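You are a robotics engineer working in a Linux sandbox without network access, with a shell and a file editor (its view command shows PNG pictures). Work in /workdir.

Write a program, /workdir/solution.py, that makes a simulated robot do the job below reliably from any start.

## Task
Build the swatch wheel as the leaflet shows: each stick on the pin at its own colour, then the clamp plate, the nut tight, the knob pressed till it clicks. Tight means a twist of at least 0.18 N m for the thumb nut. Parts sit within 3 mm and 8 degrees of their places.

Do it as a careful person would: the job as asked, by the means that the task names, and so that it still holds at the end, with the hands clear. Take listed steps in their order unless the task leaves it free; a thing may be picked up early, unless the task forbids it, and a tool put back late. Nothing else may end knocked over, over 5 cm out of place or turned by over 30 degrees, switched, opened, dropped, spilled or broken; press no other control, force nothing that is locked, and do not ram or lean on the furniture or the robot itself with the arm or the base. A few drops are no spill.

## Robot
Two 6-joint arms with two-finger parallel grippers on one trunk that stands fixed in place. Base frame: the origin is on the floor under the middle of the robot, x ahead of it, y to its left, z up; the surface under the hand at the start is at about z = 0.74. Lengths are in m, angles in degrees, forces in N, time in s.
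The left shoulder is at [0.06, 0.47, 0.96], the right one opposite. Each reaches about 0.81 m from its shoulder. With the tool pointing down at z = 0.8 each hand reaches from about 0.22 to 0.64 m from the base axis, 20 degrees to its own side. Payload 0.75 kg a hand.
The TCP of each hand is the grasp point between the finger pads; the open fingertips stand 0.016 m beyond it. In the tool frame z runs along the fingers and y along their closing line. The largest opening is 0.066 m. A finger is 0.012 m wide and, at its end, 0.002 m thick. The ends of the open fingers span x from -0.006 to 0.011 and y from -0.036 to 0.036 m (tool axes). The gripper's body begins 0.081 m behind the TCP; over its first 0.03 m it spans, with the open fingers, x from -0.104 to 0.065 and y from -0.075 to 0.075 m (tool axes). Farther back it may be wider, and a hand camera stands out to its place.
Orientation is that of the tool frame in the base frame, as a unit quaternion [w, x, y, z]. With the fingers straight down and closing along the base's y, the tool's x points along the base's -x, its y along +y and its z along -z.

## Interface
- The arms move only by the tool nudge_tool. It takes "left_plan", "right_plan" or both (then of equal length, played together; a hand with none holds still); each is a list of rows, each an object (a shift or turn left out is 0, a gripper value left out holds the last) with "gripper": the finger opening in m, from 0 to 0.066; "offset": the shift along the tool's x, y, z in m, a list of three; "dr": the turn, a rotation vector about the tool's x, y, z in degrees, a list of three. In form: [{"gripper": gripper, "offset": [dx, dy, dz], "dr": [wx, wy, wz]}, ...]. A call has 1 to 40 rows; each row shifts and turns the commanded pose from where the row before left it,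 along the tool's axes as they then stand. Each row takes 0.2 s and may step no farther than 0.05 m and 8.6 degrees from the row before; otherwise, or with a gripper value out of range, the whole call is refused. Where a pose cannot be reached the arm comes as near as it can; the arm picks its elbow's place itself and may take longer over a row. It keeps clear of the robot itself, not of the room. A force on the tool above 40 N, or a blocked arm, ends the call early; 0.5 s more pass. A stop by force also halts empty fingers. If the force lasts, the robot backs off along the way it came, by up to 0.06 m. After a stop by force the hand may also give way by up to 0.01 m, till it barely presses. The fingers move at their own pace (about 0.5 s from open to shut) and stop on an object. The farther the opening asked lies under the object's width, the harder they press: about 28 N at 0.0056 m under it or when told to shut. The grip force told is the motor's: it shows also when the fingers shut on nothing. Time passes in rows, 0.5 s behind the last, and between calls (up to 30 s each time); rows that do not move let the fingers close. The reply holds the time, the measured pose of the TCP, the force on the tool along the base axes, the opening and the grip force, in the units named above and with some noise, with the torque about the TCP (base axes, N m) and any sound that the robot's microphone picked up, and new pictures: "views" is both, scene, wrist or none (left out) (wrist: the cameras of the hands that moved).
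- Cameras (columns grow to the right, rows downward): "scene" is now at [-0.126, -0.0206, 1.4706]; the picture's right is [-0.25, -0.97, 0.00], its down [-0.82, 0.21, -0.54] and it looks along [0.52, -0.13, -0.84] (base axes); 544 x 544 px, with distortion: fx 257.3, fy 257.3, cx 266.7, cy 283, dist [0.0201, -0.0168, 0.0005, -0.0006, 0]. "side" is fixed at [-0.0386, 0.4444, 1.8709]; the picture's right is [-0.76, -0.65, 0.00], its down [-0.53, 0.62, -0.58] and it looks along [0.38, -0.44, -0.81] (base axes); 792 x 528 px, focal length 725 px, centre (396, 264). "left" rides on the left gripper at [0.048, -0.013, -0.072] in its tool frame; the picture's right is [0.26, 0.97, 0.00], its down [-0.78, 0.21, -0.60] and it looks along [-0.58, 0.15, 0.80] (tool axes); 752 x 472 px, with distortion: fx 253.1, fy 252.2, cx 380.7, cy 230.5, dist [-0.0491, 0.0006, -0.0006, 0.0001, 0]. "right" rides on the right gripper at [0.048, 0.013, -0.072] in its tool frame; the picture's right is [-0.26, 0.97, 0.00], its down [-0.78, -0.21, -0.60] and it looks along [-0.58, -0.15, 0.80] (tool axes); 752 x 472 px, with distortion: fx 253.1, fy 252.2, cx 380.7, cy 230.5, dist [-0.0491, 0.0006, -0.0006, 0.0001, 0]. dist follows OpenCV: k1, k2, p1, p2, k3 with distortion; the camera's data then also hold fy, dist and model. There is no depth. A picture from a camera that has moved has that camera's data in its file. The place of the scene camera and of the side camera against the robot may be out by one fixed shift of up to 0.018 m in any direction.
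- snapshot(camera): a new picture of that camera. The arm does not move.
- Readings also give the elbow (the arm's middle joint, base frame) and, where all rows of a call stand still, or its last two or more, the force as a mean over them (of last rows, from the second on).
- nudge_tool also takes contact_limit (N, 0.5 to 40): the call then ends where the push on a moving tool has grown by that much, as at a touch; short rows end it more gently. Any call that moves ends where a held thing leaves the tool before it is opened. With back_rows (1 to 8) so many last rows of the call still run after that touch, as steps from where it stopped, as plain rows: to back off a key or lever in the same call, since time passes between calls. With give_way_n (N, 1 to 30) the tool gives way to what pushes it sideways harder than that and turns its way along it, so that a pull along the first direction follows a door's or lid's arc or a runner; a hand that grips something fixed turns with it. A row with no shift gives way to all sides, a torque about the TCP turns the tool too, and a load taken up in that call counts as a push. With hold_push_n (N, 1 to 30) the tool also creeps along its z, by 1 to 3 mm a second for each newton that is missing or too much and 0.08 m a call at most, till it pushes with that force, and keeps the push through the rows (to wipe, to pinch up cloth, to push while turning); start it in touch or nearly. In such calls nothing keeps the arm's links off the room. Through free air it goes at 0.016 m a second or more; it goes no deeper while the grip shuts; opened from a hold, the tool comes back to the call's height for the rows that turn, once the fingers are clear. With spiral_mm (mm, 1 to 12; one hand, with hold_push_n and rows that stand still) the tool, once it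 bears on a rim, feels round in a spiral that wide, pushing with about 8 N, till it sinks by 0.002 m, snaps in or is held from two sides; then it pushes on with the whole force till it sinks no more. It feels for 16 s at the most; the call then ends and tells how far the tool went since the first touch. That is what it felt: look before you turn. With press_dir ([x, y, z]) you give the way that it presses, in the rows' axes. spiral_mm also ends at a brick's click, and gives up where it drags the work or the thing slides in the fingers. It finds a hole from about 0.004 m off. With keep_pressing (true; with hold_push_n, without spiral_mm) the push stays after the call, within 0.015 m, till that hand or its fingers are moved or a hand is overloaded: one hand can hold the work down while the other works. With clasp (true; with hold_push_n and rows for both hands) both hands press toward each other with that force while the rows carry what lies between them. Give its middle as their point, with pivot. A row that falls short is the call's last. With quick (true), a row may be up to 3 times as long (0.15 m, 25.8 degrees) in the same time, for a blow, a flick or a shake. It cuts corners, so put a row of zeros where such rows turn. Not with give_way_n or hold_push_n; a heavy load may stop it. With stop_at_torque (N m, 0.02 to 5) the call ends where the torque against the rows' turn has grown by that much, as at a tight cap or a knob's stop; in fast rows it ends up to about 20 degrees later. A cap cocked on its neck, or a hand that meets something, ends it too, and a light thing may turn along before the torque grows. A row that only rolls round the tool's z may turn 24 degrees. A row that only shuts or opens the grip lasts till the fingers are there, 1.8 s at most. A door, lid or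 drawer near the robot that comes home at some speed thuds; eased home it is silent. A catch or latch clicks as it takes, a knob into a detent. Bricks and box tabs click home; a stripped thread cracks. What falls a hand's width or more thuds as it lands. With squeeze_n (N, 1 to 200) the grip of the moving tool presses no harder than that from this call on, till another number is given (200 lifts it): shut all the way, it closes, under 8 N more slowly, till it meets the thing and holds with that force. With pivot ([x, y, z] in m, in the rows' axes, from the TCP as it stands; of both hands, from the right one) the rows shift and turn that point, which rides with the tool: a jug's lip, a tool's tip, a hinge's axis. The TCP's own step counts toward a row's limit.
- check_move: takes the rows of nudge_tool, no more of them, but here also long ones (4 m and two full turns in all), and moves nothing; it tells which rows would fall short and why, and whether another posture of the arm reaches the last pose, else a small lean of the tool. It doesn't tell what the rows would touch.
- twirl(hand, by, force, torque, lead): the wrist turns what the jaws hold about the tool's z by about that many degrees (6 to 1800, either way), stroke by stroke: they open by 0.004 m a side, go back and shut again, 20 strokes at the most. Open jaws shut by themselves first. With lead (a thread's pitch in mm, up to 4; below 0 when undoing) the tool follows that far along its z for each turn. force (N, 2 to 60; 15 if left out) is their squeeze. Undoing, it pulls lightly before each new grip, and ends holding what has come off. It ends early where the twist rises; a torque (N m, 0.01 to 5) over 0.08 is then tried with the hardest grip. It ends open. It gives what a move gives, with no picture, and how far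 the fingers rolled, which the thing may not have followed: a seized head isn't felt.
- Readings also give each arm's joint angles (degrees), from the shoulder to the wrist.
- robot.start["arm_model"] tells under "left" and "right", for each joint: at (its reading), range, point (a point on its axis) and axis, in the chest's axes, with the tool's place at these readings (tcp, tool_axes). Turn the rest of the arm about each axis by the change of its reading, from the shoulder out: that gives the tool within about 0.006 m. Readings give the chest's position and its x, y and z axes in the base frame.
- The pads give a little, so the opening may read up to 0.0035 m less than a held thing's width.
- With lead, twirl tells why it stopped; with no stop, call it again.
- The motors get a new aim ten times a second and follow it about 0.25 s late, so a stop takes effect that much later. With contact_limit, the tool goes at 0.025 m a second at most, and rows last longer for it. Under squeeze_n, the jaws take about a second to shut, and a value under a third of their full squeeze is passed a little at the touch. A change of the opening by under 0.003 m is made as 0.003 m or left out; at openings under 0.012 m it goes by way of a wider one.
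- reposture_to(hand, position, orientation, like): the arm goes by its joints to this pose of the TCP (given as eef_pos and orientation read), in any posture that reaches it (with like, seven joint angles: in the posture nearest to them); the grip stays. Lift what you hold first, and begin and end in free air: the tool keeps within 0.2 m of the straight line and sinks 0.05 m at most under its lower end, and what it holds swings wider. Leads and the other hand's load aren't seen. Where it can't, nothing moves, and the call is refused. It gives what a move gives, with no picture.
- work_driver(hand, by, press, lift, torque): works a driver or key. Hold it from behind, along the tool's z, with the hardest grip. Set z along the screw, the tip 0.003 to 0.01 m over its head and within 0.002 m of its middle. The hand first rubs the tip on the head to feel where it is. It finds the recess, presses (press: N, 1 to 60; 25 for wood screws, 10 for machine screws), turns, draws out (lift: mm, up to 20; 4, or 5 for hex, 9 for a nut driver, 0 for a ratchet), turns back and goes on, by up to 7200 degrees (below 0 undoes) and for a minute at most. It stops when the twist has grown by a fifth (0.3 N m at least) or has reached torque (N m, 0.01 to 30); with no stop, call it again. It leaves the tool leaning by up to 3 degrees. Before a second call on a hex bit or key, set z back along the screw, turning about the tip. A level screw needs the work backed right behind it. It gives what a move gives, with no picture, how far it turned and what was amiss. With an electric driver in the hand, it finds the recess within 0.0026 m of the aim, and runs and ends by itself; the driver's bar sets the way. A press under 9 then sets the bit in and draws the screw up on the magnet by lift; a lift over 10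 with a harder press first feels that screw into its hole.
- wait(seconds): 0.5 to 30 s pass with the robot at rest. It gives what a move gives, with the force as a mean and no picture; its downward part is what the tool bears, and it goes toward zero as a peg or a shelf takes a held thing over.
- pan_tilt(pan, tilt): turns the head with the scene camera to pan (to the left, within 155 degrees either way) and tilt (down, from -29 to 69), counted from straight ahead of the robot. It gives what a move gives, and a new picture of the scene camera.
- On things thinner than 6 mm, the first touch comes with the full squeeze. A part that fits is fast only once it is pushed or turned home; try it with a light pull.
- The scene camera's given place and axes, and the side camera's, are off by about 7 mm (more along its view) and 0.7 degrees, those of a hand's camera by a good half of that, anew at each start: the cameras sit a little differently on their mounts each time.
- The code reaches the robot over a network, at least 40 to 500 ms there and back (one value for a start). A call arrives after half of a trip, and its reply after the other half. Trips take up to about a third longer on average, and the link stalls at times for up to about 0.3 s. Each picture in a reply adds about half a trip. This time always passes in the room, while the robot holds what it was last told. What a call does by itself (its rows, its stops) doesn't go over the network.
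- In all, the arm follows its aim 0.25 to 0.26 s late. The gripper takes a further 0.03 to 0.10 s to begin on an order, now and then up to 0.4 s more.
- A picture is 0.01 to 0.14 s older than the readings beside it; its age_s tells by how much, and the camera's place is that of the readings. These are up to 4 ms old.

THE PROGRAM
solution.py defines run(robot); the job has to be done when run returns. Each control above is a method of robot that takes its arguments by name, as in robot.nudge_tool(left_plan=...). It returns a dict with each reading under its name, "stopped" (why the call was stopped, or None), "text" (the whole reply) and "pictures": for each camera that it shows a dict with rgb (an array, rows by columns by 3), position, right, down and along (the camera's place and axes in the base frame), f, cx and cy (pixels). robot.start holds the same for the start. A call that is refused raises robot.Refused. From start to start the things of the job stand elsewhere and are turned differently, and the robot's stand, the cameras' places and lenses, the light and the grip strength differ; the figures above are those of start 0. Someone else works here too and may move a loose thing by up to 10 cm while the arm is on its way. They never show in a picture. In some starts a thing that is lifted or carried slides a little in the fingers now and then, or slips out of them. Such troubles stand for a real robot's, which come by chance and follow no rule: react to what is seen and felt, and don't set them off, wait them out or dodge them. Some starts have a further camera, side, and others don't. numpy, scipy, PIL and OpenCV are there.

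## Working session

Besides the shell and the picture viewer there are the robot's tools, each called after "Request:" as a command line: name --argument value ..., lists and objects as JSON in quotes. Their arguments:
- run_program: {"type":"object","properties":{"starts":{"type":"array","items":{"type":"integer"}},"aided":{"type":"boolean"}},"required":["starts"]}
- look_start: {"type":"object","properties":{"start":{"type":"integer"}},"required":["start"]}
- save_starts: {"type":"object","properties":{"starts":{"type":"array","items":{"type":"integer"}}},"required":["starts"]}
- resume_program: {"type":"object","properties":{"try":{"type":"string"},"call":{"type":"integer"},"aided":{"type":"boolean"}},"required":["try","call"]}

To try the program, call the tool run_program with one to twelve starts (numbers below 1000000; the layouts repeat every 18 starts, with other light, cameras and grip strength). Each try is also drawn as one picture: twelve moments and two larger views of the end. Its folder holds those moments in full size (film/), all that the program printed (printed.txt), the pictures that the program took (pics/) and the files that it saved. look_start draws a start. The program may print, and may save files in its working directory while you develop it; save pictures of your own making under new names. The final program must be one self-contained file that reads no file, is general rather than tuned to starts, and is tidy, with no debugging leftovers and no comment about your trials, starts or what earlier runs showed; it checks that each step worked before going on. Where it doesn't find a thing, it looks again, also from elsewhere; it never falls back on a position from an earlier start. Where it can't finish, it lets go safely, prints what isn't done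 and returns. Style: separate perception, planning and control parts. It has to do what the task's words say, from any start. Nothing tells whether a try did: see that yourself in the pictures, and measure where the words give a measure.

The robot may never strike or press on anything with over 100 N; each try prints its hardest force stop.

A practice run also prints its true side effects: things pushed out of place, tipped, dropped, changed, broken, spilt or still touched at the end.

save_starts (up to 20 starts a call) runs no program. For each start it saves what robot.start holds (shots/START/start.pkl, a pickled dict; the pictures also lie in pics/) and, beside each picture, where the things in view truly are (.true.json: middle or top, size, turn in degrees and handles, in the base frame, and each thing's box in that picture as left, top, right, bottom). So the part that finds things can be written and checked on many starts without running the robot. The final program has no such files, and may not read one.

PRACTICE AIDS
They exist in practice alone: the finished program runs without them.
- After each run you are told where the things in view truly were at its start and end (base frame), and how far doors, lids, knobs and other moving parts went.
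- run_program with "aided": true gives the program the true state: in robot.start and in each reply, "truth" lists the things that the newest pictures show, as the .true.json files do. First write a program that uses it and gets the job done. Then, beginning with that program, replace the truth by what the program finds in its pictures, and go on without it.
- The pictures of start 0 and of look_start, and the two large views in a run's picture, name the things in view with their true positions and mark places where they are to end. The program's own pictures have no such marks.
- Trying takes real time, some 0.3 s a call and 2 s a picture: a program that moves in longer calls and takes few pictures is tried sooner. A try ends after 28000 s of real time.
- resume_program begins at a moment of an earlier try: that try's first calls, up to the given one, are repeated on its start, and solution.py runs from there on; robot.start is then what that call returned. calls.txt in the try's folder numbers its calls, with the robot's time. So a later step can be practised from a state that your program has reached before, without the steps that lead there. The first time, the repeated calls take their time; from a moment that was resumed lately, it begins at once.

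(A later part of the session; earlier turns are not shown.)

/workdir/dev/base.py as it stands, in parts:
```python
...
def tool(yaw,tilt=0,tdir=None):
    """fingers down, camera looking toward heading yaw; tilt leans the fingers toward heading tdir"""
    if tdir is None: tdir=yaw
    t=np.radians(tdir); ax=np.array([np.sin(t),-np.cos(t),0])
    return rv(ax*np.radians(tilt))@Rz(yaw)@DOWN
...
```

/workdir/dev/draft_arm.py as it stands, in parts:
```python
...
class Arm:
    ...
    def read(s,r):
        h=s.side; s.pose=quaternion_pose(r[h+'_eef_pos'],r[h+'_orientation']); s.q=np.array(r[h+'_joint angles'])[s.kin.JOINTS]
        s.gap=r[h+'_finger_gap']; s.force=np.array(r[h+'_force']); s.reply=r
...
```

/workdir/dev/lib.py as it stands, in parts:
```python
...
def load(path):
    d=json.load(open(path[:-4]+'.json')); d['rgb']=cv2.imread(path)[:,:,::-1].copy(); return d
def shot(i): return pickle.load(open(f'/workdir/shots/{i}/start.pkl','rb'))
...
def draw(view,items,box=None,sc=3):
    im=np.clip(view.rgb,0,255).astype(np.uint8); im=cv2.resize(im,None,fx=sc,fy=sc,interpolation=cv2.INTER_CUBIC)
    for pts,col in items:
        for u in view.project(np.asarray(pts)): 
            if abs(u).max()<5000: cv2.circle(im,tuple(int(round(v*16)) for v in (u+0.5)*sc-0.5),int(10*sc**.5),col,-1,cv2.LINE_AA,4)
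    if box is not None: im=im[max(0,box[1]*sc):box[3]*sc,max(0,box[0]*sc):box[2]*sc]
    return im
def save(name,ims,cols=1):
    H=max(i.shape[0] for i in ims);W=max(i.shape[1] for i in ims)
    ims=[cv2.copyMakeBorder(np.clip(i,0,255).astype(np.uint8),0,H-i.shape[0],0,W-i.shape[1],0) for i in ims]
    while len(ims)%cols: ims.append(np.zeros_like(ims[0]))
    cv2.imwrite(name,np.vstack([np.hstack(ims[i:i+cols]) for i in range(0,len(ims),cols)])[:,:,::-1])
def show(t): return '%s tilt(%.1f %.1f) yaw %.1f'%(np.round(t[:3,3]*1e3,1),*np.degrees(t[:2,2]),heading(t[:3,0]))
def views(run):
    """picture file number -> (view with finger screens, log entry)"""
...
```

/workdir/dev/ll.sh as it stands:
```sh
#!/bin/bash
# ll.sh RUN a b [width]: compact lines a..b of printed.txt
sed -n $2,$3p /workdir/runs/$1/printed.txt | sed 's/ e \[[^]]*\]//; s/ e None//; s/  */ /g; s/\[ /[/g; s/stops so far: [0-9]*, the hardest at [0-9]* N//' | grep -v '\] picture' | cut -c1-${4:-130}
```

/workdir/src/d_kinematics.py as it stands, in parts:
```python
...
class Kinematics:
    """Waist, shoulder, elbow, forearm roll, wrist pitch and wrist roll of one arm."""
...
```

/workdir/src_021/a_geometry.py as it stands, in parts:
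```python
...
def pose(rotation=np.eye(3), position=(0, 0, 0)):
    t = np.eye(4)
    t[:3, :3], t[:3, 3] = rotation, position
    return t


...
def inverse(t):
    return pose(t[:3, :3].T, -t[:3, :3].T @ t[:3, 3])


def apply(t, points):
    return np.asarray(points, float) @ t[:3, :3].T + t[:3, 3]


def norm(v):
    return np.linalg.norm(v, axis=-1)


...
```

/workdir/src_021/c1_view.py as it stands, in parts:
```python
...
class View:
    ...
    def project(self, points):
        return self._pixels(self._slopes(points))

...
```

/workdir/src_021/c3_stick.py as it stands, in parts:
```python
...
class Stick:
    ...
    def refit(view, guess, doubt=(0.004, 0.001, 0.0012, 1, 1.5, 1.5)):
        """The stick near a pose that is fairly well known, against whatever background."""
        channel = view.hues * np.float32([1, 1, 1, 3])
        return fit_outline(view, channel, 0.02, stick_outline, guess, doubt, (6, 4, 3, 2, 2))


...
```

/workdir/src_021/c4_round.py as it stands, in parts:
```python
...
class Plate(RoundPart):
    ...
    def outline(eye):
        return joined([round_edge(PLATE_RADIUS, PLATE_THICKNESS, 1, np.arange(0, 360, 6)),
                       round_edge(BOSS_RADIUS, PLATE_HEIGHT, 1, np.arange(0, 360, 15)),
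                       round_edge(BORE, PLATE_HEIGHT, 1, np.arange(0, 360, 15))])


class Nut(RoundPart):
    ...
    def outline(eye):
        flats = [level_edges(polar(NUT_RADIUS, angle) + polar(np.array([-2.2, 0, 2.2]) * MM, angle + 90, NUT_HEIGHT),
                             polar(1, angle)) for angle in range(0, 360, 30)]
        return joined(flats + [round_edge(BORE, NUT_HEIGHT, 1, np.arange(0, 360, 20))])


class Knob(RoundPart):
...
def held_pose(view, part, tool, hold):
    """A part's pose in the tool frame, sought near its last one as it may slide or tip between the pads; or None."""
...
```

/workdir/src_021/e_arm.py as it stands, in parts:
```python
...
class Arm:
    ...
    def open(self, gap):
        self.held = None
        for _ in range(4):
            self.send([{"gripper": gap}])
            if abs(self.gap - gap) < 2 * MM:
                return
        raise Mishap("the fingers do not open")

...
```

```bash
cd /workdir; a=$(grep -n "# fit_knob" runs/023_start35/printed.txt | head -1 | cut -d: -f1); dev/ll.sh 023_start35 $a 868 130; cat src/c4_round.py
```

```text
# fit_knob
# take right gem knob
 [504 750] r repost [536.6 -432.8 875.4] q [4 29 85 2 65 -1] F [13.2, 0.5, -1.1] g 65.9 0 tw 0.07
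 [505 752] r 8 [536.3 -434.1 808.9] q [4 35 88 2 55 -1] F [3.6, -0.7, 3.3] g 65.9 0 tw 0.08
 find gem knob [536.2 -433.6 744.4] -> [538.5 -441.7 741.7] tilt(0.6 -0.2) yaw -0.0 s0.84 n72
 [507 755] r 7 [538.9 -440.4 785.7] q [3 38 88 2 53 0] F [3.2, -0.6, 3.4] g 49.8 0 tw 0.06
 [508 757] r 6 [538.1 -440.7 767.9] q [3 40 88 2 51 0] F [-1.4, 0.2, 3.6] g 49.8 0 tw 0.03
 [509 758] r 2 [538.3 -440.6 766.1] q [3 40 88 2 51 0] F [-1.4, -0.6, 3.3] g 49.8 0 tw 0.04
 [510 759] r 1 [538.3 -440.6 766.1] q [3 40 88 2 51 0] F [-0.1, -0.2, 2.4] g 22.5 32 tw 0.02
 [511 761] r 5 [537.5 -440.9 794.5] q [3 37 88 2 55 0] F [-0.6, -0.7, -6.1] g 22.5 33 tw -0.04
 held_pose gem knob -> [-1. -0.1 25.3] tilt(-1.1 -0.1) yaw -176.9
 [513 763] r 4 [536. -440.2 875.9] q [3 29 84 2 66 0] F [0.2, -0.3, -6.4] g 22.5 33 tw 0.01
 [514 765] r repost [307.8 -0.9 873.6] q [62 39 67 1 72 0] F [-6.8, -12.9, -0.4] g 22.5 32 tw -0.05
 held_pose gem knob -> [-1.2 -0.1 25.7] tilt(-1.1 -0.2) yaw -176.9
 find_wheel True -> [309. 0.5 783.9] tilt(0.1 0.1) yaw 51.0 s0.94 n149
# thread_post right
 [516 767] r 8 [308. -0.8 862.4] q [62 40 68 1 70 0] F [1.3, 2.2, 4.2] g 22.5 33 tw 0.09
 held_pose gem knob -> [-1. 0. 25.] tilt(-0.7 -0.4) yaw -176.9
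 find_wheel True -> [309.4 1. 783.9] tilt(0.0 0.0) yaw 51.0 s0.94 n141
 offset right -> [-0.6 -0.5 7.6]
 [518 770] r 7 [309.5 -0.8 857.8] q [62 41 67 1 70 0] F [1.5, 1.7, 4.2] g 22.5 33 tw 0.05
 [519 772] r 7 [309.1 -0.3 858.2] q [62 41 67 1 70 0] F [2.0, 3.0, 4.8] g 22.5 33 tw 0.07
 [520 774] r 7 [308.3 -1.5 858.6] q [62 41 67 1 70 0] F [-0.1, 0.1, 2.7] g 22.5 33 tw 0.03
 [521 776] r 7 [309.2 0.1 859.4] q [62 41 66 2 71 0] F [1.7, 1.7, 3.6] g 22.5 33 tw 0.03
 [522 778] r 7 [307.3 -0.4 856. ] q [62 41 67 1 70 0] F [1.9, 3.5, 3.3] g 22.5 32 tw 0.06
 [523 779] r 2 [306.9 0.2 855.6] q [62 41 67 1 70 0] F [2.8, 3.5, 3.7] g 22.5 33 tw 0.04
 [524 780] r 2 [307.1 0.1 854.4] q [62 41 67 1 70 0] F [0.5, 0.5, 3.5] g 22.5 33 tw 0.02
 [525 781] r 2 [307.2 0.3 854.3] q [62 41 67 1 70 0] F [2.9, 2.8, 7.5] g 22.5 33 tw -0.05
 held_pose gem knob -> [-0.8 0. 24.5] tilt(-0.4 -0.2) yaw -176.9
 find_wheel True -> [309.4 0.9 783.9] tilt(-0.0 0.0) yaw 50.9 s0.93 n139
 offset right -> [-1.5 0.3 -0.1]
 [527 782] r 3 [306.8 0.2 859.6] q [62 41 67 1 70 0] F [-0.4, -1.6, -5.9] g 22.5 34 tw 0.08
 [528 784] r 6 [308.5 -0.3 857.2] q [62 41 66 2 71 0] F [-2.8, -7.5, 1.9] g 22.5 33 tw 0.02
 [529 786] r 7 [309.2 1.9 858.9] q [62 41 66 2 71 0] F [1.0, 1.6, 3.1] g 22.5 33 tw 0.03
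 [530 788] r 7 [308.7 0.1 858.5] q [62 41 67 1 71 0] F [2.1, 1.5, 3.5] g 22.5 33 tw 0.07
 [531 789] r 2 [308.7 0.3 857.5] q [62 41 67 1 70 0] F [1.4, 2.6, 3.3] g 22.5 33 tw 0.02
 [532 790] r 2 [308.7 0.2 855.8] q [62 41 67 1 70 0] F [1.7, 1.5, 4.0] g 22.5 33 tw 0.05
 [533 791] r 2 [309. 0.4 854.2] q [62 41 67 1 70 0] F [1.3, 1.4, 2.9] g 22.5 33 tw 0.03
 [534 792] r 2 [309.1 0.3 852.3] q [62 41 67 1 70 0] F [1.2, 1.9, 3.5] g 22.5 33 tw 0.01
 [535 793] r 2 [309.2 0.6 850.7] q [62 42 67 1 69 0] F [2.4, 1.8, 3.9] g 22.5 33 tw 0.03
 [536 794] r 2 [308.5 0.5 848.5] q [62 42 67 1 69 0] F [1.0, 0.6, 4.3] g 22.5 33 tw 0.05
 held_pose gem knob -> [-4.2 -0. 21.8] tilt(14.6 0.8) yaw -176.8
 find_wheel True -> [309.6 1.3 784. ] tilt(0.0 0.0) yaw 50.9 s0.94 n138
 offset right -> [1.1 3. -3.3]
 [538 800] r 3 [308.3 0.9 856. ] q [62 41 67 1 70 0] F [3.4, 4.9, -4.3] g 22.5 34 tw 0.01
 [539 803] r 9 [310.6 2.6 855.1] q [61 57 37 2 99 0] F [1.7, 2.9, 2.9] g 22.5 33 tw -0.01
 [540 804] r 2 [310.6 2.6 854.7] q [61 57 37 2 99 0] F [6.2, 9.3, 10.9] g 22.5 33 tw 0.02
 held_pose gem knob -> [-0.7 -0.2 24.5] tilt(-0.7 0.5) yaw -177.0
 find_wheel True -> [309.8 1.3 782.9] tilt(-0.3 0.3) yaw 51.5 s0.94 n150
 offset right -> [-1.7 -3.7 1.9]
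 [542 807] r 3 [310. 4. 861.1] q [62 57 36 3 100 0] F [2.8, 5.9, -3.4] g 22.5 33 tw 0.01
 [543 810] r 8 [308.2 1.9 855.5] q [62 42 66 2 71 0] F [1.3, 4.1, 2.3] g 22.5 33 tw 0.02
 [544 812] r 7 [308. 0.8 858.5] q [62 41 66 2 71 -1] F [0.6, -0.7, 2.4] g 22.5 33 tw 0.02
 [545 814] r 7 [309.9 1.7 857.9] q [62 42 65 2 72 -1] F [-0.4, 0.0, 3.6] g 22.5 34 tw 0.03
 [546 815] r 2 [309.8 2.1 857.4] q [62 42 65 2 71 -1] F [1.0, -0.4, 3.3] g 22.5 33 tw 0.05
 [547 816] r 2 [309.6 2.3 855.4] q [62 42 66 2 71 0] F [1.7, 2.2, 4.3] g 22.5 33 tw 0.02
 [548 817] r 2 [309.9 2.2 854.7] q [62 42 66 2 71 0] F [1.0, 2.5, 6.3] g 22.5 33 tw 0.01
 held_pose gem knob -> [-4. -0.3 20.9] tilt(15.5 1.5) yaw -176.8
 find_wheel True -> [309.3 1.6 783.8] tilt(0.3 -0.2) yaw 50.9 s0.93 n135
 offset right -> [2.4 4.5 3.9]
 [550 822] r 3 [309.1 2.3 857.6] q [62 42 65 2 71 0] F [-0.3, -0.4, -5.5] g 22.5 33 tw 0.04
 [551 824] r 9 [308.3 1.6 855. ] q [61 58 36 3 101 0] F [-10.1, -19.3, -0.3] g 22.5 33 tw 0.04
 [552 826] r 7 [310. 0.9 855.1] q [61 58 35 3 101 0] F [5.7, 9.8, 9.5] g 22.5 33 tw 0.05
 [553 828] r 7 [309.1 0.8 855.4] q [61 58 36 3 101 0] F [3.1, 6.2, 2.5] g 22.5 33 tw 0.01
 [554 831] r 7 [307.3 2. 855.7] q [61 58 36 3 101 0] F [-9.7, -16.5, -0.5] g 22.5 33 tw -0.02
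 [555 833] r 7 [309.9 0.1 858.3] q [61 58 36 3 101 0] F [3.9, 4.0, 3.2] g 22.5 33 tw 0.02
 [556 834] r 2 [309.2 -0. 856.2] q [61 58 36 3 101 0] F [-4.3, -10.8, 0.6] g 22.5 33 tw 0.04
 [557 835] r 2 [309.3 0.1 855.1] q [61 58 36 3 101 0] F [-7.2, -13.5, 3.2] g 22.5 33 tw 0.03
 [558 836] r 2 [309.4 0.1 855.1] q [61 58 36 3 101 0] F [-4.2, -9.8, 5.7] g 22.5 33 tw -0.01
 [559 837] r 2 [309.4 0.2 855.1] q [61 58 36 3 101 0] F [-1.5, -4.2, 11.5] g 22.5 33 tw 0.04
 held_pose gem knob -> [-0.7 -0.2 24.5] tilt(-0.8 0.5) yaw -177.0
 find_wheel True -> [310.1 1.1 782.8] tilt(-0.4 0.3) yaw 51.5 s0.93 n147
 offset right -> [-3.5 -6.3 2.5]
 [561 840] r 3 [308.4 0.6 860.3] q [61 57 36 3 101 0] F [11.1, 19.6, -1.2] g 22.5 33 tw 0.02
 [562 842] r 9 [308.5 0.5 857.7] q [62 41 66 2 71 -1] F [3.2, 3.6, 3.8] g 22.5 33 tw 0.03
 [563 844] r 7 [309.1 -0.5 859.5] q [62 41 67 2 71 -1] F [3.4, 3.0, 1.6] g 22.5 33 tw 0.06
 [564 845] r 2 [308.4 -0.9 857.8] q [62 41 67 1 70 0] F [2.1, 2.9, 3.4] g 22.5 33 tw 0.07
 [565 846] r 2 [308.7 -0.9 856.7] q [62 41 67 2 70 -1] F [-1.7, -2.6, 2.4] g 22.5 33 tw 0.07
 [566 847] r 2 [309.1 0.3 855.4] q [62 41 67 1 70 0] F [0.7, 1.3, 3.8] g 22.5 33 tw 0.02
 [567 848] r 2 [309.3 0.5 854.4] q [62 41 67 1 70 0] F [-0.1, 0.4, 3.3] g 22.5 32 tw 0.01
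 [568 849] r 2 [309.1 0.6 852.5] q [62 41 67 2 70 -1] F [1.5, 0.5, 3.9] g 22.5 33 tw 0.04
 [569 850] r 2 [309. 0.4 850.6] q [62 42 67 2 69 -1] F [0.2, 2.1, 4.3] g 22.5 33 tw 0.05
 [570 851] r 2 [309.2 0.7 848.6] q [62 42 67 2 69 -1] F [1.0, 2.7, 3.9] g 22.5 33 tw 0.01
 held_pose gem knob -> [-5.5 -0.4 28.2] tilt(5.0 0.1) yaw -176.9
 find_wheel True -> [309.2 1.8 783.9] tilt(0.5 -0.2) yaw 50.9 s0.93 n138
 offset right -> [2.5 4.2 -9.4]
 [572 857] r 4 [308.1 -0.8 861.5] q [62 41 67 2 71 -1] F [-0.3, -1.4, -6.2] g 22.5 33 tw 0.05
 [573 859] r 7 [308.1 1.4 863.4] q [62 46 57 1 81 0] F [2.0, 1.9, 4.6] g 22.5 33 tw 0.02
 [574 861] r 7 [308.5 -0.4 862.9] q [62 45 58 2 80 0] F [2.5, 1.9, 3.8] g 22.5 33 tw 0.02


# ---- The plate, the nut and the knob -------------------------------------------------

def ring_mean(image, inner, outer):
    """The mean over a ring about each cell; the radii are counted in cells."""
    radius = np.hypot(*np.mgrid[-int(outer):int(outer) + 1, -int(outer):int(outer) + 1])
    kernel = ((radius >= inner) & (radius <= outer)).astype(np.float32)
    return cv2.filter2D(image, -1, kernel / kernel.sum(), borderType=cv2.BORDER_REPLICATE)


def bore_score(colours, radius):
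    """How much each cell of a millimetre plan looks like a dark hole in an even disc, and that disc's colour."""
    light = np.log(colours.max(2) + 10)
    face = ring_mean(light, 5.5, radius - 2)
    spread = np.sqrt(np.maximum(ring_mean(light ** 2, 5.5, radius - 2) - face ** 2, 0))
    return np.minimum(face - ring_mean(light, 0, 2), 1.0) - 3 * spread, ring_mean(colours, 5.5, radius - 2)


def warmth(colours):
    return (colours[..., 0] - colours[..., 2]) / (colours[..., 0] + colours[..., 2] + 20)


def is_magenta(colours):
    red, green, blue = np.moveaxis(colours, -1, 0)
    return (red > 1.9 * green + 10) & (blue > 1.25 * green) & (red > 1.25 * blue)


class RoundPart:
    """What the three have in common. Each is sought in the level plane at its height sighted, and
    tried at each of its yaws. Of its outline the share likeness has to show where it lies loose, and
    the share support on the post; there it may lean by about play. The fingertips may go down to its
    height grip_floor."""

    opening, likeness, play = 0.05, 0.6, 1

    def __str__(self):
        return self.name

    @staticmethod
    def channel(view):
        return view.hues

    def find(self, view, near, span):
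        """The part, standing upright within span of a place, or None."""
        points, colours, seen = view.plan(near + UP * self.sighted, span + 0.025, MM)
        score = self.score(colours) * seen * (norm((points - near)[..., :2]) < span)
        best = None
        for row, column in peaks_of((score * (score > 0.15)).astype(np.float32), 4, 8):
            ray = points[row, column] - view.eye
            for lift in (0, -5 * MM, 5 * MM, -10 * MM):
                guess = flat(points[row, column] + ray * lift / ray[2] - UP * self.sighted)
                fit = self.refit(view, guess, (0.005, 0.005, 0.005, 1.5, 1.5, 10))
                level = abs(fit.pose[2, 3] - near[2]) < 0.02
                if level and fit.count >= 20 and fit.support > (best.support if best else self.likeness):
                    best = fit
                if best and best.support > 0.85:
                    return best
        return best

    def refit(self, view, guess, doubt=(0.002, 0.002, 0.002, 2, 2, 10)):
        channel = self.channel(view)
        fits = [fit_outline(view, channel, self.contrast, self.outline, guess @ turn(z=yaw), doubt, (6, 4, 3, 2, 2))
                for yaw in self.yaws]
        fit = max(fits, key=lambda fit: fit.count)
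        return fit._replace(pose=fit.pose @ turn(z=-heading((inverse(guess) @ fit.pose)[:3, 0])))


class Plate(RoundPart):
    name, height, sighted, yaws = "clamp plate", PLATE_HEIGHT, PLATE_HEIGHT, (0,)
    contrast, support, width, grip_floor = 0.025, 0.45, 2 * BOSS_RADIUS, PLATE_THICKNESS

    @staticmethod
    def solids(t):
        return [drum_solid(t, PLATE_RADIUS, PLATE_THICKNESS / 2, PLATE_THICKNESS),
                drum_solid(t, BOSS_RADIUS, 0, PLATE_HEIGHT)]

    @staticmethod
    def channel(view):
        yellowness = np.log((view.rgb[..., 1] + 15) / (view.rgb[..., 2] + 15))
        return np.dstack([view.hues, 0.2 * yellowness])

    @staticmethod
    def score(colours):
        score, face = bore_score(colours, BOSS_RADIUS / MM)
        return score * np.clip(warmth(face) / 0.25, 0, 1)

    @staticmethod
    def outline(eye):
        return joined([round_edge(PLATE_RADIUS, PLATE_THICKNESS, 1, np.arange(0, 360, 6)),
                       round_edge(BOSS_RADIUS, PLATE_HEIGHT, 1, np.arange(0, 360, 15)),
                       round_edge(BORE, PLATE_HEIGHT, 1, np.arange(0, 360, 15))])


class Nut(RoundPart):
    name, height, sighted, yaws = "thumb nut", NUT_HEIGHT, NUT_HEIGHT, (0, 10, 20)
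    contrast, support, width, grip_floor = 0.015, 0.62, 2 * NUT_RADIUS, 0.0

    @staticmethod
    def solids(t):
        return [drum_solid(t, NUT_RADIUS + MM, 0, NUT_HEIGHT)]

    @staticmethod
    def score(colours):
        score, face = bore_score(colours, NUT_RADIUS / MM)
        return score * np.clip((0.35 - warmth(face)) / 0.1, 0, 1)

    @staticmethod
    def outline(eye):
        flats = [level_edges(polar(NUT_RADIUS, angle) + polar(np.array([-2.2, 0, 2.2]) * MM, angle + 90, NUT_HEIGHT),
                             polar(1, angle)) for angle in range(0, 360, 30)]
        return joined(flats + [round_edge(BORE, NUT_HEIGHT, 1, np.arange(0, 360, 20))])


class Knob(RoundPart):
    name, height, sighted, yaws = "gem knob", KNOB_HEIGHT, KNOB_GIRDLE, (0, 15, 30)
    contrast, support, width, grip_floor = 0.02, 0.55, 2 * KNOB_RADIUS, 6 * MM
    likeness, play = 0.72, 7

    @staticmethod
    def solids(t):
        return [drum_solid(t, KNOB_RADIUS + MM, 0, KNOB_HEIGHT)]

    @staticmethod
    def channel(view):
        return view.hues * np.float32([1, 1, 1, 4])

    @staticmethod
    def score(colours):
        magenta = is_magenta(colours).astype(np.float32)
        return ring_mean(magenta, 0, 10) - 2 * ring_mean(magenta, 16, 20)

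    @staticmethod
    def outline(eye):
        """The silhouette of the eight-sided stem and gem, and the edges between the facets of its crown."""
        rings = polar(KNOB_RINGS[:, :1], np.arange(0, 360, 45), KNOB_RINGS[:, 1:])
        edges = [silhouette([np.vstack(rings[:2]), np.vstack(rings[1:])], eye, 1.5 * MM)]
        girdle, top = rings[-2:]
        normals = unit(np.cross(np.roll(girdle, -1, 0) - girdle, top - girdle))
        shown = (normals * unit(eye - girdle)).sum(1) > 0.25
        for k in np.nonzero(shown)[0]:
            edges.append(straight_edge(top[k], top[(k + 1) % 8], normals[k] * [1, 1, 0], 4)[:, 1:-1])
            if shown[k - 1]:
                edges.append(straight_edge(top[k], girdle[k], normals[k] - normals[k - 1], 6)[:, 1:-1])
        return joined(edges)

    def refit(self, view, guess, *doubt):
        """Edges alone are also found on the nut and the wheel, so the colour has to be right."""
        fit = super().refit(view, guess, *doubt)
        face = apply(fit.pose, polar(np.array([[3], [6], [9]]) * MM, np.arange(0, 360, 30), KNOB_GIRDLE))
        return fit if is_magenta(view.colours(face)).mean() > 0.4 else fit._replace(support=0.0, count=0)


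def height_on_post(view, wheel, part, heights):
    """How far over the hub a round part is seen to sit on the post, about one of some heights; or None."""
    doubt = (MM / 2, MM / 2, 0.004, part.play, part.play, 10)
    fit = max((part.refit(view, wheel @ shift(z=height), doubt) for height in heights), key=lambda fit: fit.count)
    place = inverse(wheel) @ fit.pose
    on_post = norm(place[:2, 3]) < 2 * MM and tilt_of(place) < 4 + 2 * part.play
    return place[2, 3] if on_post and fit.count >= 20 and fit.support > part.support else None


def held_pose(view, part, tool, hold):
    """A part's pose in the tool frame, sought near its last one as it may slide or tip between the pads; or None."""
    pads, best = shift(4 * MM, 0, 9 * MM), None
    for sink, slide, pitch in [(0, 0, 0)] + [(sink, slide, pitch) for pitch in (0, 8, -8, 18, -18, 30, -30)
                                             for slide in (0, 4, -4) for sink in (0, 4)][1:]:
        slipped = shift(slide * MM, 0, sink * MM) @ pads @ turn(y=pitch) @ inverse(pads)
        fit = part.refit(view, tool @ slipped @ hold)
        if best is None or fit.count > best.count + 3:
            best = fit
        if best.support > 0.72:
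            break
    return inverse(tool) @ best.pose if best.count >= 14 and best.support > 0.55 else None
```

```bash
cd /workdir; cat > dev/x22.py <<'E'
exec(open('/workdir/dev/lib.py').read())
import re
O=pickle.load(open('runs/024_start10/probe.pkl','rb')); S=shot(10); K={s:Kinematics(S,s) for s in('left','right')}
def pts(k,q):
    rot_=Rotation.from_rotvec(k.axes*(q-k.home)[:,None],degrees=True).as_matrix(); t=np.eye(4); P=[]
    for p,r in zip(k.points,rot_): P.append(apply(t,p)); t=t@pose(r,p-r@p)
    return np.array(P)
R=[]
for s,t,q,text in O:
    P=pts(K[s],q); sg=1 if s=='left' else -1
    bad='row 6' in text and 'body' in text
    m=re.search(r'row 6:.*?short by ([0-9.]+) m',text)
    R.append(np.r_[bad,float(m[1]) if m else 0,q,P[2]*[1,sg,1],P[4]*[1,sg,1],t[:3,3]*[1,sg,1]])
R=np.array(R); print(len(R),R[:,0].sum(), [o[3] for o in O if 'body' in o[3]][0])
print(np.round(K['left'].points,3))
for r in R[np.argsort(R[:,11])][::4][:70]: print(int(r[0]),'%.3f'%r[1],np.round(r[2:8]).astype(int),np.round(r[8:]*1e3).astype(int))
E
python3 dev/x22.py
```

```text
520 57.0 left hand would fall short: row 5, 6 (row 5: the arm would meet the robot's body; short by 0.007 m and 2.0 degrees; no clear posture reaches the last pose from here)
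[[0.06  0.47  0.912]
 [0.06  0.47  0.96 ]
 [0.129 0.348 1.232]
 [0.228 0.175 1.249]
 [0.277 0.088 1.258]
 [0.276 0.09  1.153]]
0 0.000 [ 84  33  93 -52  35 -95] [  84  257 1178  110   18  999  210  -61  845]
0 0.000 [ 83  40  87 -29  67 -55] [  89  234 1153  119   -5  974  204   40  799]
1 0.015 [ 81  42  81 -50  46 -88] [  96  227 1141  134  -22  977  252  -69  823]
1 0.012 [ 80  38  90 -44  66 -58] [ 101  241 1159  143   10  972  264   49  818]
1 0.005 [  79   36   87  -27   33 -132] [ 101  249 1167  148    1 1006  212  -79  834]
0 0.000 [ 78  35  81 -16  81 -40] [ 104  254 1171  158  -12 1042  201   53  858]
0 0.000 [ 75  14 109 -13  50  62] [  95  344 1237  161  103 1071  202   87  876]
0 0.000 [ 75  20 104 -40  50 -89] [ 100  319 1223  164   77 1057  271   61  889]
0 0.000 [  74   15  110  -37   32 -117] [  98  340 1234  168  106 1060  253   39  892]
1 0.010 [ 74  28 107 -24  50 -68] [ 113  285 1197  171   80  986  228  103  796]
0 0.000 [ 74  27 106 -56  42 -77] [ 112  288 1200  172   76  997  294   51  840]
0 0.000 [ 74  23 101 -17  60 -72] [ 108  305 1213  178   66 1046  224   87  852]
0 0.000 [ 76  45  76  -9  60 -74] [ 122  222 1128  184  -26  970  209  -14  772]
1 0.029 [ 77  57  55 -33  66 -88] [ 124  193 1072  185  -78  958  285  -74  785]
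1 0.006 [  70   24  116  -25   23 -132] [ 121  304 1210  187  123  980  240   73  794]
1 0.014 [  74   41   84  -12   41 -144] [ 126  238 1148  193    2  975  232  -39  784]
0 0.000 [ 76  48  61 -39  81 -71] [ 125  216 1117  196  -59 1021  311   -8  865]
0 0.000 [  69   17  110  -34   29 -123] [ 112  334 1229  197  110 1048  280   43  879]
0 0.000 [ 67  18 119 -42  30 -97] [ 119  330 1226  198  145 1003  284  116  825]
0 0.000 [ 76  61  43 -17  75 -91] [ 130  187 1051  199  -95  976  255  -88  785]
0 0.000 [  74   36   71   -2   61 -169] [ 122  254 1167  200  -22 1079  218  -58  883]
0 0.000 [ 72  30  91   8  36 164] [ 123  278 1190  202   33 1036  212  -47  854]
1 0.011 [ 71  25  98  -2  60 -26] [ 120  299 1207  203   61 1045  204   72  845]
0 0.000 [ 72  28  88  -5  83 -13] [ 121  286 1197  206   32 1063  202  101  876]
0 0.000 [ 75  62  37 -15  96 -45] [ 133  187 1050  208 -100 1005  244  -40  817]
1 0.015 [73 45 75 -5 55 42] [ 134  228 1132  209  -21  982  229  -35  784]
1 0.005 [ 71  34  92 -13  65 -40] [ 132  265 1175  211   37  997  237   87  805]
0 0.000 [  72   36   80  -16   56 -115] [ 129  255 1166  212   -2 1035  265  -17  843]
0 0.000 [ 72  38  78 -40  68 -75] [ 131  249 1159  214   -7 1025  328   26  865]
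0 0.000 [ 66  19 110   1  43 173] [ 122  330 1225  216  114 1038  225   87  840]
0 0.000 [ 71  37  83  15  23 159] [ 133  255 1165  217    8 1018  237 -115  862]
1 0.010 [ 72  45  80 -28  64 -64] [ 140  230 1132  218   -4  961  293   38  781]
1 0.007 [ 72  42  71   5  54 -22] [ 136  236 1142  221  -25 1022  220  -71  827]
0 0.000 [ 67  21 103  -1  61  -5] [ 124  321 1220  222   92 1053  217  108  854]
0 0.000 [ 71  33  74  -6  74 -86] [ 129  268 1180  223   -4 1095  241    3  896]
0 0.000 [ 74  67  32 -10  80  81] [ 142  182 1023  224 -103  978  257 -100  781]
1 0.017 [  74   63   38    0   78 -170] [ 143  187 1041  226  -95  980  226  -96  781]
0 0.000 [ 71  36  68  11  69 122] [ 133  257 1167  228  -18 1094  203  -53  898]
0 0.000 [  73   59   38   -6   78 -131] [ 143  195 1066  229  -90 1030  255 -102  832]
1 0.017 [ 70  42  82   7  47 -33] [ 145  241 1144  230    8  975  225  -27  778]
0 0.000 [ 73  60  43  -8  79 -69] [ 145  193 1058  230  -86  987  253  -70  790]
0 0.000 [ 71  37  70   7  68 127] [ 136  254 1163  231  -17 1075  217  -41  877]
0 0.000 [ 72  45  55  -2  88 164] [ 140  229 1130  233  -52 1077  232  -23  879]
0 0.000 [  71   49   69  -22   35 -141] [ 147  220 1114  233  -31  975  305 -108  805]
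1 0.007 [ 62  20 115  15  41 110] [ 134  332 1223  236  144 1011  216  112  815]
0 0.000 [ 65  27 105   1  48 109] [ 141  298 1199  236   95  999  234   93  799]
0 0.000 [ 69  30  79   6  69 109] [ 134  283 1190  238   18 1093  223    5  895]
0 0.000 [ 64  28 107   4  46  63] [ 146  295 1195  238  105  982  228  105  782]
0 0.000 [ 71  48  63  -4  79 157] [ 146  223 1118  239  -43 1014  242   -8  818]
0 0.000 [ 59  22 120  27  21 129] [ 147  326 1215  241  169  977  245   99  790]
0 0.000 [66 29 93 -3 57 94] [ 140  288 1192  242   57 1030  249   60  831]
0 0.000 [ 70  49  71 -34  82 -50] [ 153  221 1111  243  -21  959  325   73  802]
0 0.000 [69 35 70  5 77 73] [ 139  265 1173  244   -5 1098  225   -7  899]
0 0.000 [67 30 82  6 80 26] [ 139  284 1189  247   28 1076  212   57  882]
0 0.000 [71 56 45  8 88 40] [ 152  204 1080  248  -75 1023  212  -55  828]
0 0.000 [ 63  28 104 -17  43  72] [ 148  298 1197  249   98  997  293   96  803]
0 0.000 [69 47 64 -5 66 57] [ 151  227 1121  250  -35 1014  270  -41  815]
0 0.000 [ 60  27 112  -1  30   4] [ 153  307 1201  251  136  974  272  103  779]
0 0.000 [ 69  46  67 -17  75 -61] [ 152  230 1126  252  -28 1011  295   14  820]
0 0.000 [ 71  63  32 -24  92 -74] [ 155  192 1043  252  -91 1017  322  -44  836]
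0 0.000 [ 69  42  66  -8  71 -98] [ 150  243 1144  254  -24 1053  281  -18  856]
0 0.000 [ 61  21 107   7  50 -66] [ 139  328 1219  255  121 1034  244  104  836]
0 0.000 [  63   28  100   15   54 -105] [ 150  297 1196  258   89 1009  219   74  813]
0 0.000 [ 69  43  55   0  86 174] [ 150  239 1139  258  -38 1097  254  -24  898]
0 0.000 [ 69  45  56 -18  87 -64] [ 153  232 1128  260  -42 1068  308    5  880]
0 0.000 [64 35 90 -2 70 -6] [ 155  272 1173  261   49 1003  244   98  810]
0 0.000 [ 63  32  97 -11  52 100] [ 155  284 1183  263   76  995  288   91  798]
0 0.000 [ 67  42  66  13  60 132] [ 155  243 1141  264  -21 1049  245  -75  857]
0 0.000 [64 34 89  0 56 24] [ 156  276 1176  267   51 1011  268   50  811]
0 0.000 [ 69  56  48  -8  98 -19] [ 163  207 1077  268  -65 1004  266   13  820]
```

```bash
cd /workdir; cat > dev/x22.py <<'E'
exec(open('/workdir/dev/lib.py').read())
import re,itertools
O=pickle.load(open('runs/024_start10/probe.pkl','rb'))
T=np.array([o[1] for o in O]); sg=np.array([1 if o[0]=='left' else -1 for o in O])
bad=np.array([bool(re.search(r'short: row [0-9, ]*6',o[3])) and 'body' in o[3] for o in O])
print(bad.sum(), sum('body' in o[3] for o in O), set(re.sub(r'[0-9.]+','N',o[3].split('(')[-1]) for o in O))
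res=[]
for x in np.arange(-0.12,0.09,0.02):
  for y in (0,):
    for z in np.arange(-0.26,0.02,0.02):
        P=T[:,:3,:3]@[x,y,z]+T[:,:3,3]
        for name,f in [('x',P[:,0])]+[('r%.2f'%c,np.hypot(P[:,0]-c,P[:,1])) for c in(-0.1,0,0.08)]+[('s%.2f %.2f'%(c,h),np.hypot(P[:,0]-c,np.maximum(P[:,2]-h,0))) for c in(0,0.1) for h in(0.7,0.8,0.9)]+[('b%.2f %.2f'%(c,h),norm(P-[c,0,h])) for c in(0,0.1) for h in(0.7,0.8,0.9)]:
            th=f[bad].max(); res.append(((f<=th).sum()-bad.sum(),name,round(x,2),round(z,2),round(th,3)))
for r in sorted(res)[:12]: print(r)
for o,b in zip(O,bad):
    if b: print(o[0][0],np.round(o[1][:3,3]*1e3).astype(int),'z',np.round(o[1][:3,2],2),'x',np.round(o[1][:3,0],2),re.findall(r'row [0-9, ]+',o[3])[0],re.findall(r'short by [0-9.]+',o[3]))
E
python3 dev/x22.py | cut -c1-400 | head -50
```

```text
64 64 {'N is at the shoulder); short by N m and N degrees; no clear posture reaches the last pose from here; it does with the tool turned by [-N, -N, N] degrees about the base axes)', "row N: the arm would meet the robot's body; short by N m and N degrees; no clear posture reaches the last pose from here; it does with the tool turned by [-N, N, -N] degrees about the base axes)", "row N: the arm wo
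(np.int64(50), 's0.00 0.70', np.float64(0.0), np.float64(-0.08), np.float64(0.306))
(np.int64(63), 's0.00 0.70', np.float64(-0.02), np.float64(-0.06), np.float64(0.293))
(np.int64(65), 's0.00 0.70', np.float64(-0.02), np.float64(-0.04), np.float64(0.284))
(np.int64(67), 's0.10 0.80', np.float64(0.0), np.float64(-0.08), np.float64(0.171))
(np.int64(68), 's0.10 0.80', np.float64(-0.02), np.float64(-0.06), np.float64(0.158))
(np.int64(71), 's0.10 0.80', np.float64(0.0), np.float64(-0.1), np.float64(0.181))
(np.int64(72), 's0.00 0.70', np.float64(0.0), np.float64(-0.1), np.float64(0.322))
(np.int64(72), 's0.10 0.80', np.float64(0.02), np.float64(-0.1), np.float64(0.189))
(np.int64(73), 's0.00 0.80', np.float64(0.0), np.float64(-0.1), np.float64(0.266))
(np.int64(73), 's0.10 0.70', np.float64(-0.02), np.float64(-0.04), np.float64(0.21))
(np.int64(73), 's0.10 0.70', np.float64(-0.02), np.float64(-0.02), np.float64(0.197))
(np.int64(76), 's0.10 0.80', np.float64(-0.02), np.float64(-0.08), np.float64(0.168))
l [201 -32 780] z [ 0.  0. -1.] x [0.57 0.82 0.  ] row 5, 6  ['short by 0.007']
l [284 111 779] z [ 0.44 -0.   -0.9 ] x [ 0.9  -0.    0.44] row 6  ['short by 0.022']
l [225 -27 778] z [-0.03 -0.17 -0.98] x [ 0.15  0.97 -0.18] row 6  ['short by 0.017']
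l [218  54 806] z [-0.2  -0.5  -0.84] x [-0.31 -0.79  0.54] row 6  ['short by 0.008']
l [203  19 795] z [ 0.16 -0.02 -0.99] x [-0.98  0.15 -0.16] row 6  ['short by 0.018']
l [225  60 781] z [ 0.11 -0.05 -0.99] x [ 0.89 -0.45  0.12] row 6  ['short by 0.005']
l [285 -74 785] z [ 0.5   0.02 -0.87] x [0.87 0.03 0.5 ] row 6  ['short by 0.029']
l [237  87 805] z [ 0.13  0.25 -0.96] x [0.44 0.85 0.28] row 6  ['short by 0.005']
l [211   8 792] z [ 0.08 -0.22 -0.97] x [-0.34  0.91 -0.24] row 6  ['short by 0.033']
l [293  38 781] z [ 0.37  0.21 -0.9 ] x [0.79 0.44 0.43] row 6  ['short by 0.01']
l [238 105 773] z [ 0.01  0.03 -1.  ] x [-0.4  -0.92 -0.03] row 6  ['short by 0.006']
l [204  40 799] z [ 0.43  0.22 -0.88] x [0.78 0.4  0.48] row 5, 6  ['short by 0.016']
l [228 103 796] z [ 0.28  0.12 -0.95] x [0.88 0.36 0.31] row 6  ['short by 0.01']
l [217  28 805] z [-0.07  0.06 -1.  ] x [ 0.75 -0.66 -0.09] row 6  ['short by 0.004']
l [229  26 772] z [ 0.08  0.07 -0.99] x [-0.76 -0.64 -0.11] row 6  ['short by 0.011']
l [252 -69 823] z [ 0.59 -0.24 -0.77] x [ 0.71 -0.29  0.64] row 6  ['short by 0.015']
l [211 -29 812] z [ 0.32  0.15 -0.93] x [0.84 0.4  0.36] row 6  ['short by 0.018']
l [200  32 809] z [-0.01 -0.01 -1.  ] x [ 0.69  0.72 -0.02] row 6  ['short by 0.029']
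l [206 -75 782] z [ 0.19 -0.33 -0.92] x [ 0.46 -0.8   0.38] row 6  ['short by 0.04']
l [215  16 782] z [-0.31 -0.38 -0.87] x [-0.55 -0.68  0.49] row 6  ['short by 0.008']
l [212 -79 834] z [ 0.32 -0.4  -0.86] x [ 0.54 -0.67  0.51] row 6  ['short by 0.005']
l [202  25 783] z [-0.43  0.44 -0.79] x [-0.55  0.57  0.61] row 6  ['short by 0.018']
l [202 -80 840] z [-0.14 -0.12 -0.98] x [ 0.76  0.63 -0.18] row 6  ['short by 0.008']
l [289  82 807] z [ 0.57  0.08 -0.82] x [0.81 0.11 0.57] row 6  ['short by 0.011']
l [200  94 814] z [ 0.44  0.4  -0.8 ] x [0.6  0.54 0.59] row 5, 6  ['short by 0.018']
l [209  11 799] z [ 0.15  0.48 -0.87] x [0.26 0.83 0.5 ] row 5, 6  ['short by 0.004']
l [202 104 812] z [-0.34  0.51 -0.79] x [-0.43  0.66  0.61] row 6  ['short by 0.02']
l [207 -67 781] z [ 0.08  0.11 -0.99] x [-0.58 -0.8  -0.14] row 6  ['short by 0.034']
l [240  73 794] z [ 0.26 -0.25 -0.93] x [ 0.68 -0.64  0.36] row 6  ['short by 0.006']
l [207  38 772] z [ 0.22  0.08 -0.97] x [-0.92 -0.31 -0.24] row 6  ['short by 0.024']
l [201 115 789] z [-0.05 -0.42 -0.9 ] x [-0.11 -0.9   0.43] row 5, 6  ['short by 0.016']
r [ 216 -112  815] z [-0.1   0.16 -0.98] x [-0.51  0.84  0.19] row 6  ['short by 0.007']
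r [ 216 -112  839] z [-0.   -0.34 -0.94] x [-0.01 -0.94  0.34] row 6  ['short by 0.004']
r [241 -14 788] z [ 0.23 -0.16 -0.96] x [ 0.8  -0.54  0.28] row 6  ['short by 0.006']
r [215 -78 823] z [ 0.    0.04 -1.  ] x [-0.03 -1.   -0.04] row 6  ['short by 0.011']
r [209  14 772] z [ 0.12 -0.06 -0.99] x [ 0.89 -0.43  0.14] row 5, 6  ['short by 0.004']
r [203 -28 811] z [-0.41 -0.23 -0.88] x [-0.77 -0.43  0.47] row 6  ['short by 0.009']
```

```bash
cd /workdir; cat > dev/x22.py <<'E'
exec(open('/workdir/dev/lib.py').read())
import re,itertools
O=pickle.load(open('runs/024_start10/probe.pkl','rb'))
T=np.array([o[1] for o in O])
bad=np.array(['body' in o[3] for o in O])
rng=np.random.default_rng(0)
def clear(p,T=T):
    x0,x1,y,z0,z1,a,h,sl=p
    pts=np.array([(x0,0,z0),(x1,0,z0),(0,y,z0),(0,-y,z0),(x0,0,z1),(x1,0,z1),(0,y,z1),(0,-y,z1)])
    P=np.einsum('nij,kj->nki',T[:,:3,:3],pts)+T[:,None,:3,3]
    d=np.stack([P[...,0]-a,P[...,2]-h],-1)
    return (norm(np.maximum(d,0))+np.minimum(d.max(-1),0)).min(1)
def cost(p):
    f=clear(p); th=np.percentile(f[bad],95); return (f<=th).sum()-bad.sum()*0.95+300*(f[bad].max()-th),th
p=np.array([-0.09,0.06,0.07,-0.09,-0.13,0.1,0.85,0]); c=cost(p)
for i in range(6000):
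    q=p+rng.normal(size=8)*0.01*(rng.random(8)<0.4)*rng.random(); d=cost(q)
    if d[0]<=c[0]: p,c=q,d
print(np.round(p,3),c)
f=clear(p); print(np.round(np.sort(f[bad])[-12:]*1e3),np.round(np.sort(f[~bad])[:30]*1e3))
np.save('/tmp/p.npy',p)
E
python3 dev/x22.py
```

```text
[-0.046 -0.012  0.033 -0.041 -0.112  0.118  0.818 -0.007] (np.float64(31.651638628902617), np.float64(0.08970780378786126))
[ 88.  88.  88.  89.  89.  89.  89.  90.  90.  95. 106. 108.] [51. 52. 52. 52. 60. 66. 70. 72. 77. 78. 80. 80. 80. 81. 81. 82. 82. 83. 84. 84. 84. 85. 85. 86. 86. 87. 87. 90. 90. 90.]
```

```bash
cd /workdir; cat > dev/x23.py <<'E'
exec(open('/workdir/dev/lib.py').read())
O=pickle.load(open('runs/024_start10/probe.pkl','rb'))
T=[o[1] for o in O]; bad=['body' in o[3] for o in O]; real=[0]*len(T)
for run in sorted(glob.glob('runs/02[13]_*')):
    for e in pickle.load(open(run+'/log.pkl','rb'))[::3]:
        if e['name']=='nudge_tool' and e['reading'][0,3]<0.33 and abs(e['reading'][1,3])<0.2:
            b='body' in e['r']['text']
            if b or run[-2:] not in('23','15'): T.append(e['reading']); bad.append(b); real.append(1)
T=np.array(T); bad=np.array(bad); real=np.array(real)>0
rng=np.random.default_rng(0)
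def clear(p):
    x,z,a,h=p
    P=T[:,:3,:3]@[x,0,z]+T[:,:3,3]
    return np.hypot(np.maximum(P[:,0]-a,0),np.maximum(P[:,2]-h,0))
def cost(p):
    f=clear(p); th=np.percentile(f[bad&~real],92); th=max(th,f[bad&real].max()-0.002); return ((f<=th)&~bad&~real).sum()+((f<=th+0.01)&~bad&real).sum()*.3,th
for k in range(3):
    p=np.array([-0.03,-0.1,0.1,0.82]); c=cost(p)
    for i in range(3000):
        q=p+rng.normal(size=4)*0.02*(rng.random(4)<0.6)*rng.random(); d=cost(q)
        if d[0]<=c[0]: p,c=q,d
    f=clear(p); print(np.round(p,3),c)
    print(' probe bad',np.round(np.sort(f[bad&~real])[-8:]*1e3),'real bad',np.round(np.percentile(f[bad&real],[0,50,100])*1e3),'real good',np.round(np.percentile(f[~bad&real],[0,0.1,1,5,20])*1e3))
E
python3 dev/x23.py
```

```text
[ 0.014 -0.115  0.151  0.881] (np.float64(35.4), np.float64(0.09682565615109763))
 probe bad [ 96.  97.  97. 105. 105. 107. 111. 113.] real bad [68. 81. 90.] real good [101. 102. 112. 121. 149.]
[ 0.007 -0.087  0.086  0.803] (np.float64(39.2), np.float64(0.17672953368573618))
 probe bad [177. 177. 177. 179. 181. 184. 190. 190.] real bad [159. 166. 174.] real good [173. 174. 184. 193. 228.]
[ 0.004 -0.088  0.148  0.852] (np.float64(37.5), np.float64(0.09933574787548738))
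 probe bad [ 99.  99.  99. 102. 102. 113. 116. 117.] real bad [77. 86. 95.] real good [ 95.  96. 106. 116. 153.]
```

```bash
cd /workdir; cat dev/x15.py | head -50; cat > dev/x24.py <<'E'
exec(open('/workdir/dev/lib.py').read())
K=Knob(); V=views('runs/023_start35'); ims=[]
good=None
for k,(f,e) in V.src.items():
    if e['n'] in (526,537,541,549,571,584):
        v=V[k]; tool=e['pose']
        if good is None: good=e['hold']
        f0=K.refit(v,tool@good); h=held_pose(v,K,tool,e['hold'])
        tr=[t for t in e['r']['truth'] if 'knob' in t['name']][0]
        print(e['n'],show(inverse(tool)@f0.pose),'%.2f'%f0.support,f0.count,'|',h is not None and show(h),tr['centre'],tr['tilt'])
        o=lambda t:apply(t,K.outline(apply(inverse(t),v.eye))[0])
        c=v.project(apply(tool@good,[[0,0,0.012]]))[0].astype(int)
        ims.append(draw(v,[(o(f0.pose),(0,255,0))]+([(o(tool@h),(0,255,255))] if h is not None else []),sc=4,box=(c[0]-60,c[1]-60,c[0]+60,c[1]+60)))
save('v/a.png',ims,3)
E
python3 dev/x24.py
```

```text
exec(open('/workdir/dev/lib.py').read())
K=Knob(); mode=sys.argv[1]
for run in sys.argv[2:]:
    V=views('runs/'+run); L=pickle.load(open('runs/%s/log.pkl'%run,'rb')); hold=None
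    for k,(f,e) in V.src.items():
        T=[t for t in e['r']['truth'] if 'knob' in t['name']]; W=[t for t in e['r']['truth'] if 'wheel base' in t['name']]
        if mode=='held':
            if e['held']!='gem knob': hold=None; continue
            if hold is None: hold=e['hold']; print('pick',run,show(hold))
            v=V[k]; T=T[0]; t0=time.time(); h=held_pose(v,K,e['pose'],hold); t0=time.time()-t0; hold=hold if h is None else h; f=K.refit(v,e['pose']@hold); rel=''
            if W and norm((e['pose']-e['wheel'])[:2,3])<0.04:
                w=fit_wheel(v.behind(*Knob.solids(f.pose)),e['wheel'],e['fitted'],0.3)
                d=apply(e['pose']@hold,(0,0,.012))-w.pose[:3,3]; dt=np.array(T['centre'])-np.r_[W[0]['centre'][:2],HUB_HEIGHT]
                rel='rel %s err %s'%(np.round(dt*1e3),np.round((d-dt)*1e3,1))
            print(' ',e['n'],h is not None,'tilt %.0f/%.1f'%(T['tilt'],tilt_of(e['pose']@hold)),np.round(hold[:3,3]*1e3,1),np.round(np.degrees(hold[:2,2]),1),'s%.2f n%d'%(f.support,f.count),rel,'%.1fs'%t0)
        if mode=='post':
            if e['held'] or 'thumb nut' not in e['fitted'] or not W or norm((e['pose']-e['wheel'])[:2,3])>0.15: continue
            v=V[k]; w=find_wheel(v,e['wheel'],e['fitted'],0.7,True)
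            if w is None: print(e['n'],'no wheel'); continue
            f=K.refit(v,w.pose@shift(z=KNOB_SEAT+MM),(.5*MM,.5*MM,0.004,7,7,10))
            print(' ',run,e['n'],T and (np.round((np.array(T[0]['centre'])-np.r_[W[0]['centre'][:2],HUB_HEIGHT+.012])*1e3),T[0]['tilt']),'w%.2f'%w.support,show(inverse(w.pose)@f.pose),'s%.2f n%d'%(f.support,f.count))
        if mode=='find':
            if e['held'] or k%2: continue
            v=V[k]; ax=v.place[:3,2]; spot=v.eye+ax*(BOARD-v.eye[2])/ax[2]
            for lev in (BOARD+4*MM,HUB_HEIGHT+3*MM):
                f=K.find(v,np.r_[spot[:2],lev],0.15)
                ok=f is not None and T and norm(f.pose[:2,3]-T[0]['centre'][:2])<0.03
                if f is not None or (lev<0.76 and T and norm(spot[:2]-T[0]['centre'][:2])<0.13 and v.sees(np.array(T[0]['centre']),20)): print(' ',run,e['n'],'TRUE' if ok else 'false',f and (np.round((apply(f.pose,(0,0,.012))-(T[0]['centre'] if ok else 0))*1e3,1),round(f.support,2),f.count),T and T[0]['tilt'],T and T[0]['centre'][2])
        V.pop(k,None)
526 [-0.8  0.  24.5] tilt(-0.4 -0.2) yaw -176.9 0.76 39 | [-0.8  0.  24.5] tilt(-0.4 -0.2) yaw -176.9 [0.31, 0.002, 0.841] 1
537 [-0.9  0.  24.8] tilt(-0.7 -0.4) yaw -176.9 0.71 36 | [-4.2 -0.  21.8] tilt(14.6 0.8) yaw -176.8 [0.311, 0.002, 0.835] 1
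541 [-0.8 -0.2 24.5] tilt(-0.5 0.3) yaw -176.9 0.88 45 | [-0.7 -0.2 24.5] tilt(-0.7 0.5) yaw -177.0 [0.312, 0.001, 0.842] 15
549 [-0.8  0.  24.6] tilt(-1.2 -0.4) yaw -177.0 0.73 37 | [-4.  -0.3 20.9] tilt(15.5 1.5) yaw -176.8 [0.312, 0.004, 0.841] 0
571 [-0.9 -0.  24.8] tilt(-1.1 -0.3) yaw -176.9 0.69 37 | [-5.5 -0.4 28.2] tilt(5.0 0.1) yaw -176.9 [0.312, 0.002, 0.835] 1
584 [-1.  -0.2 25.1] tilt(-0.9 0.2) yaw -176.9 0.84 43 | [-12.   -0.5  32.4] tilt(12.0 -0.5) yaw -176.9 [0.311, 0.001, 0.841] 5
```

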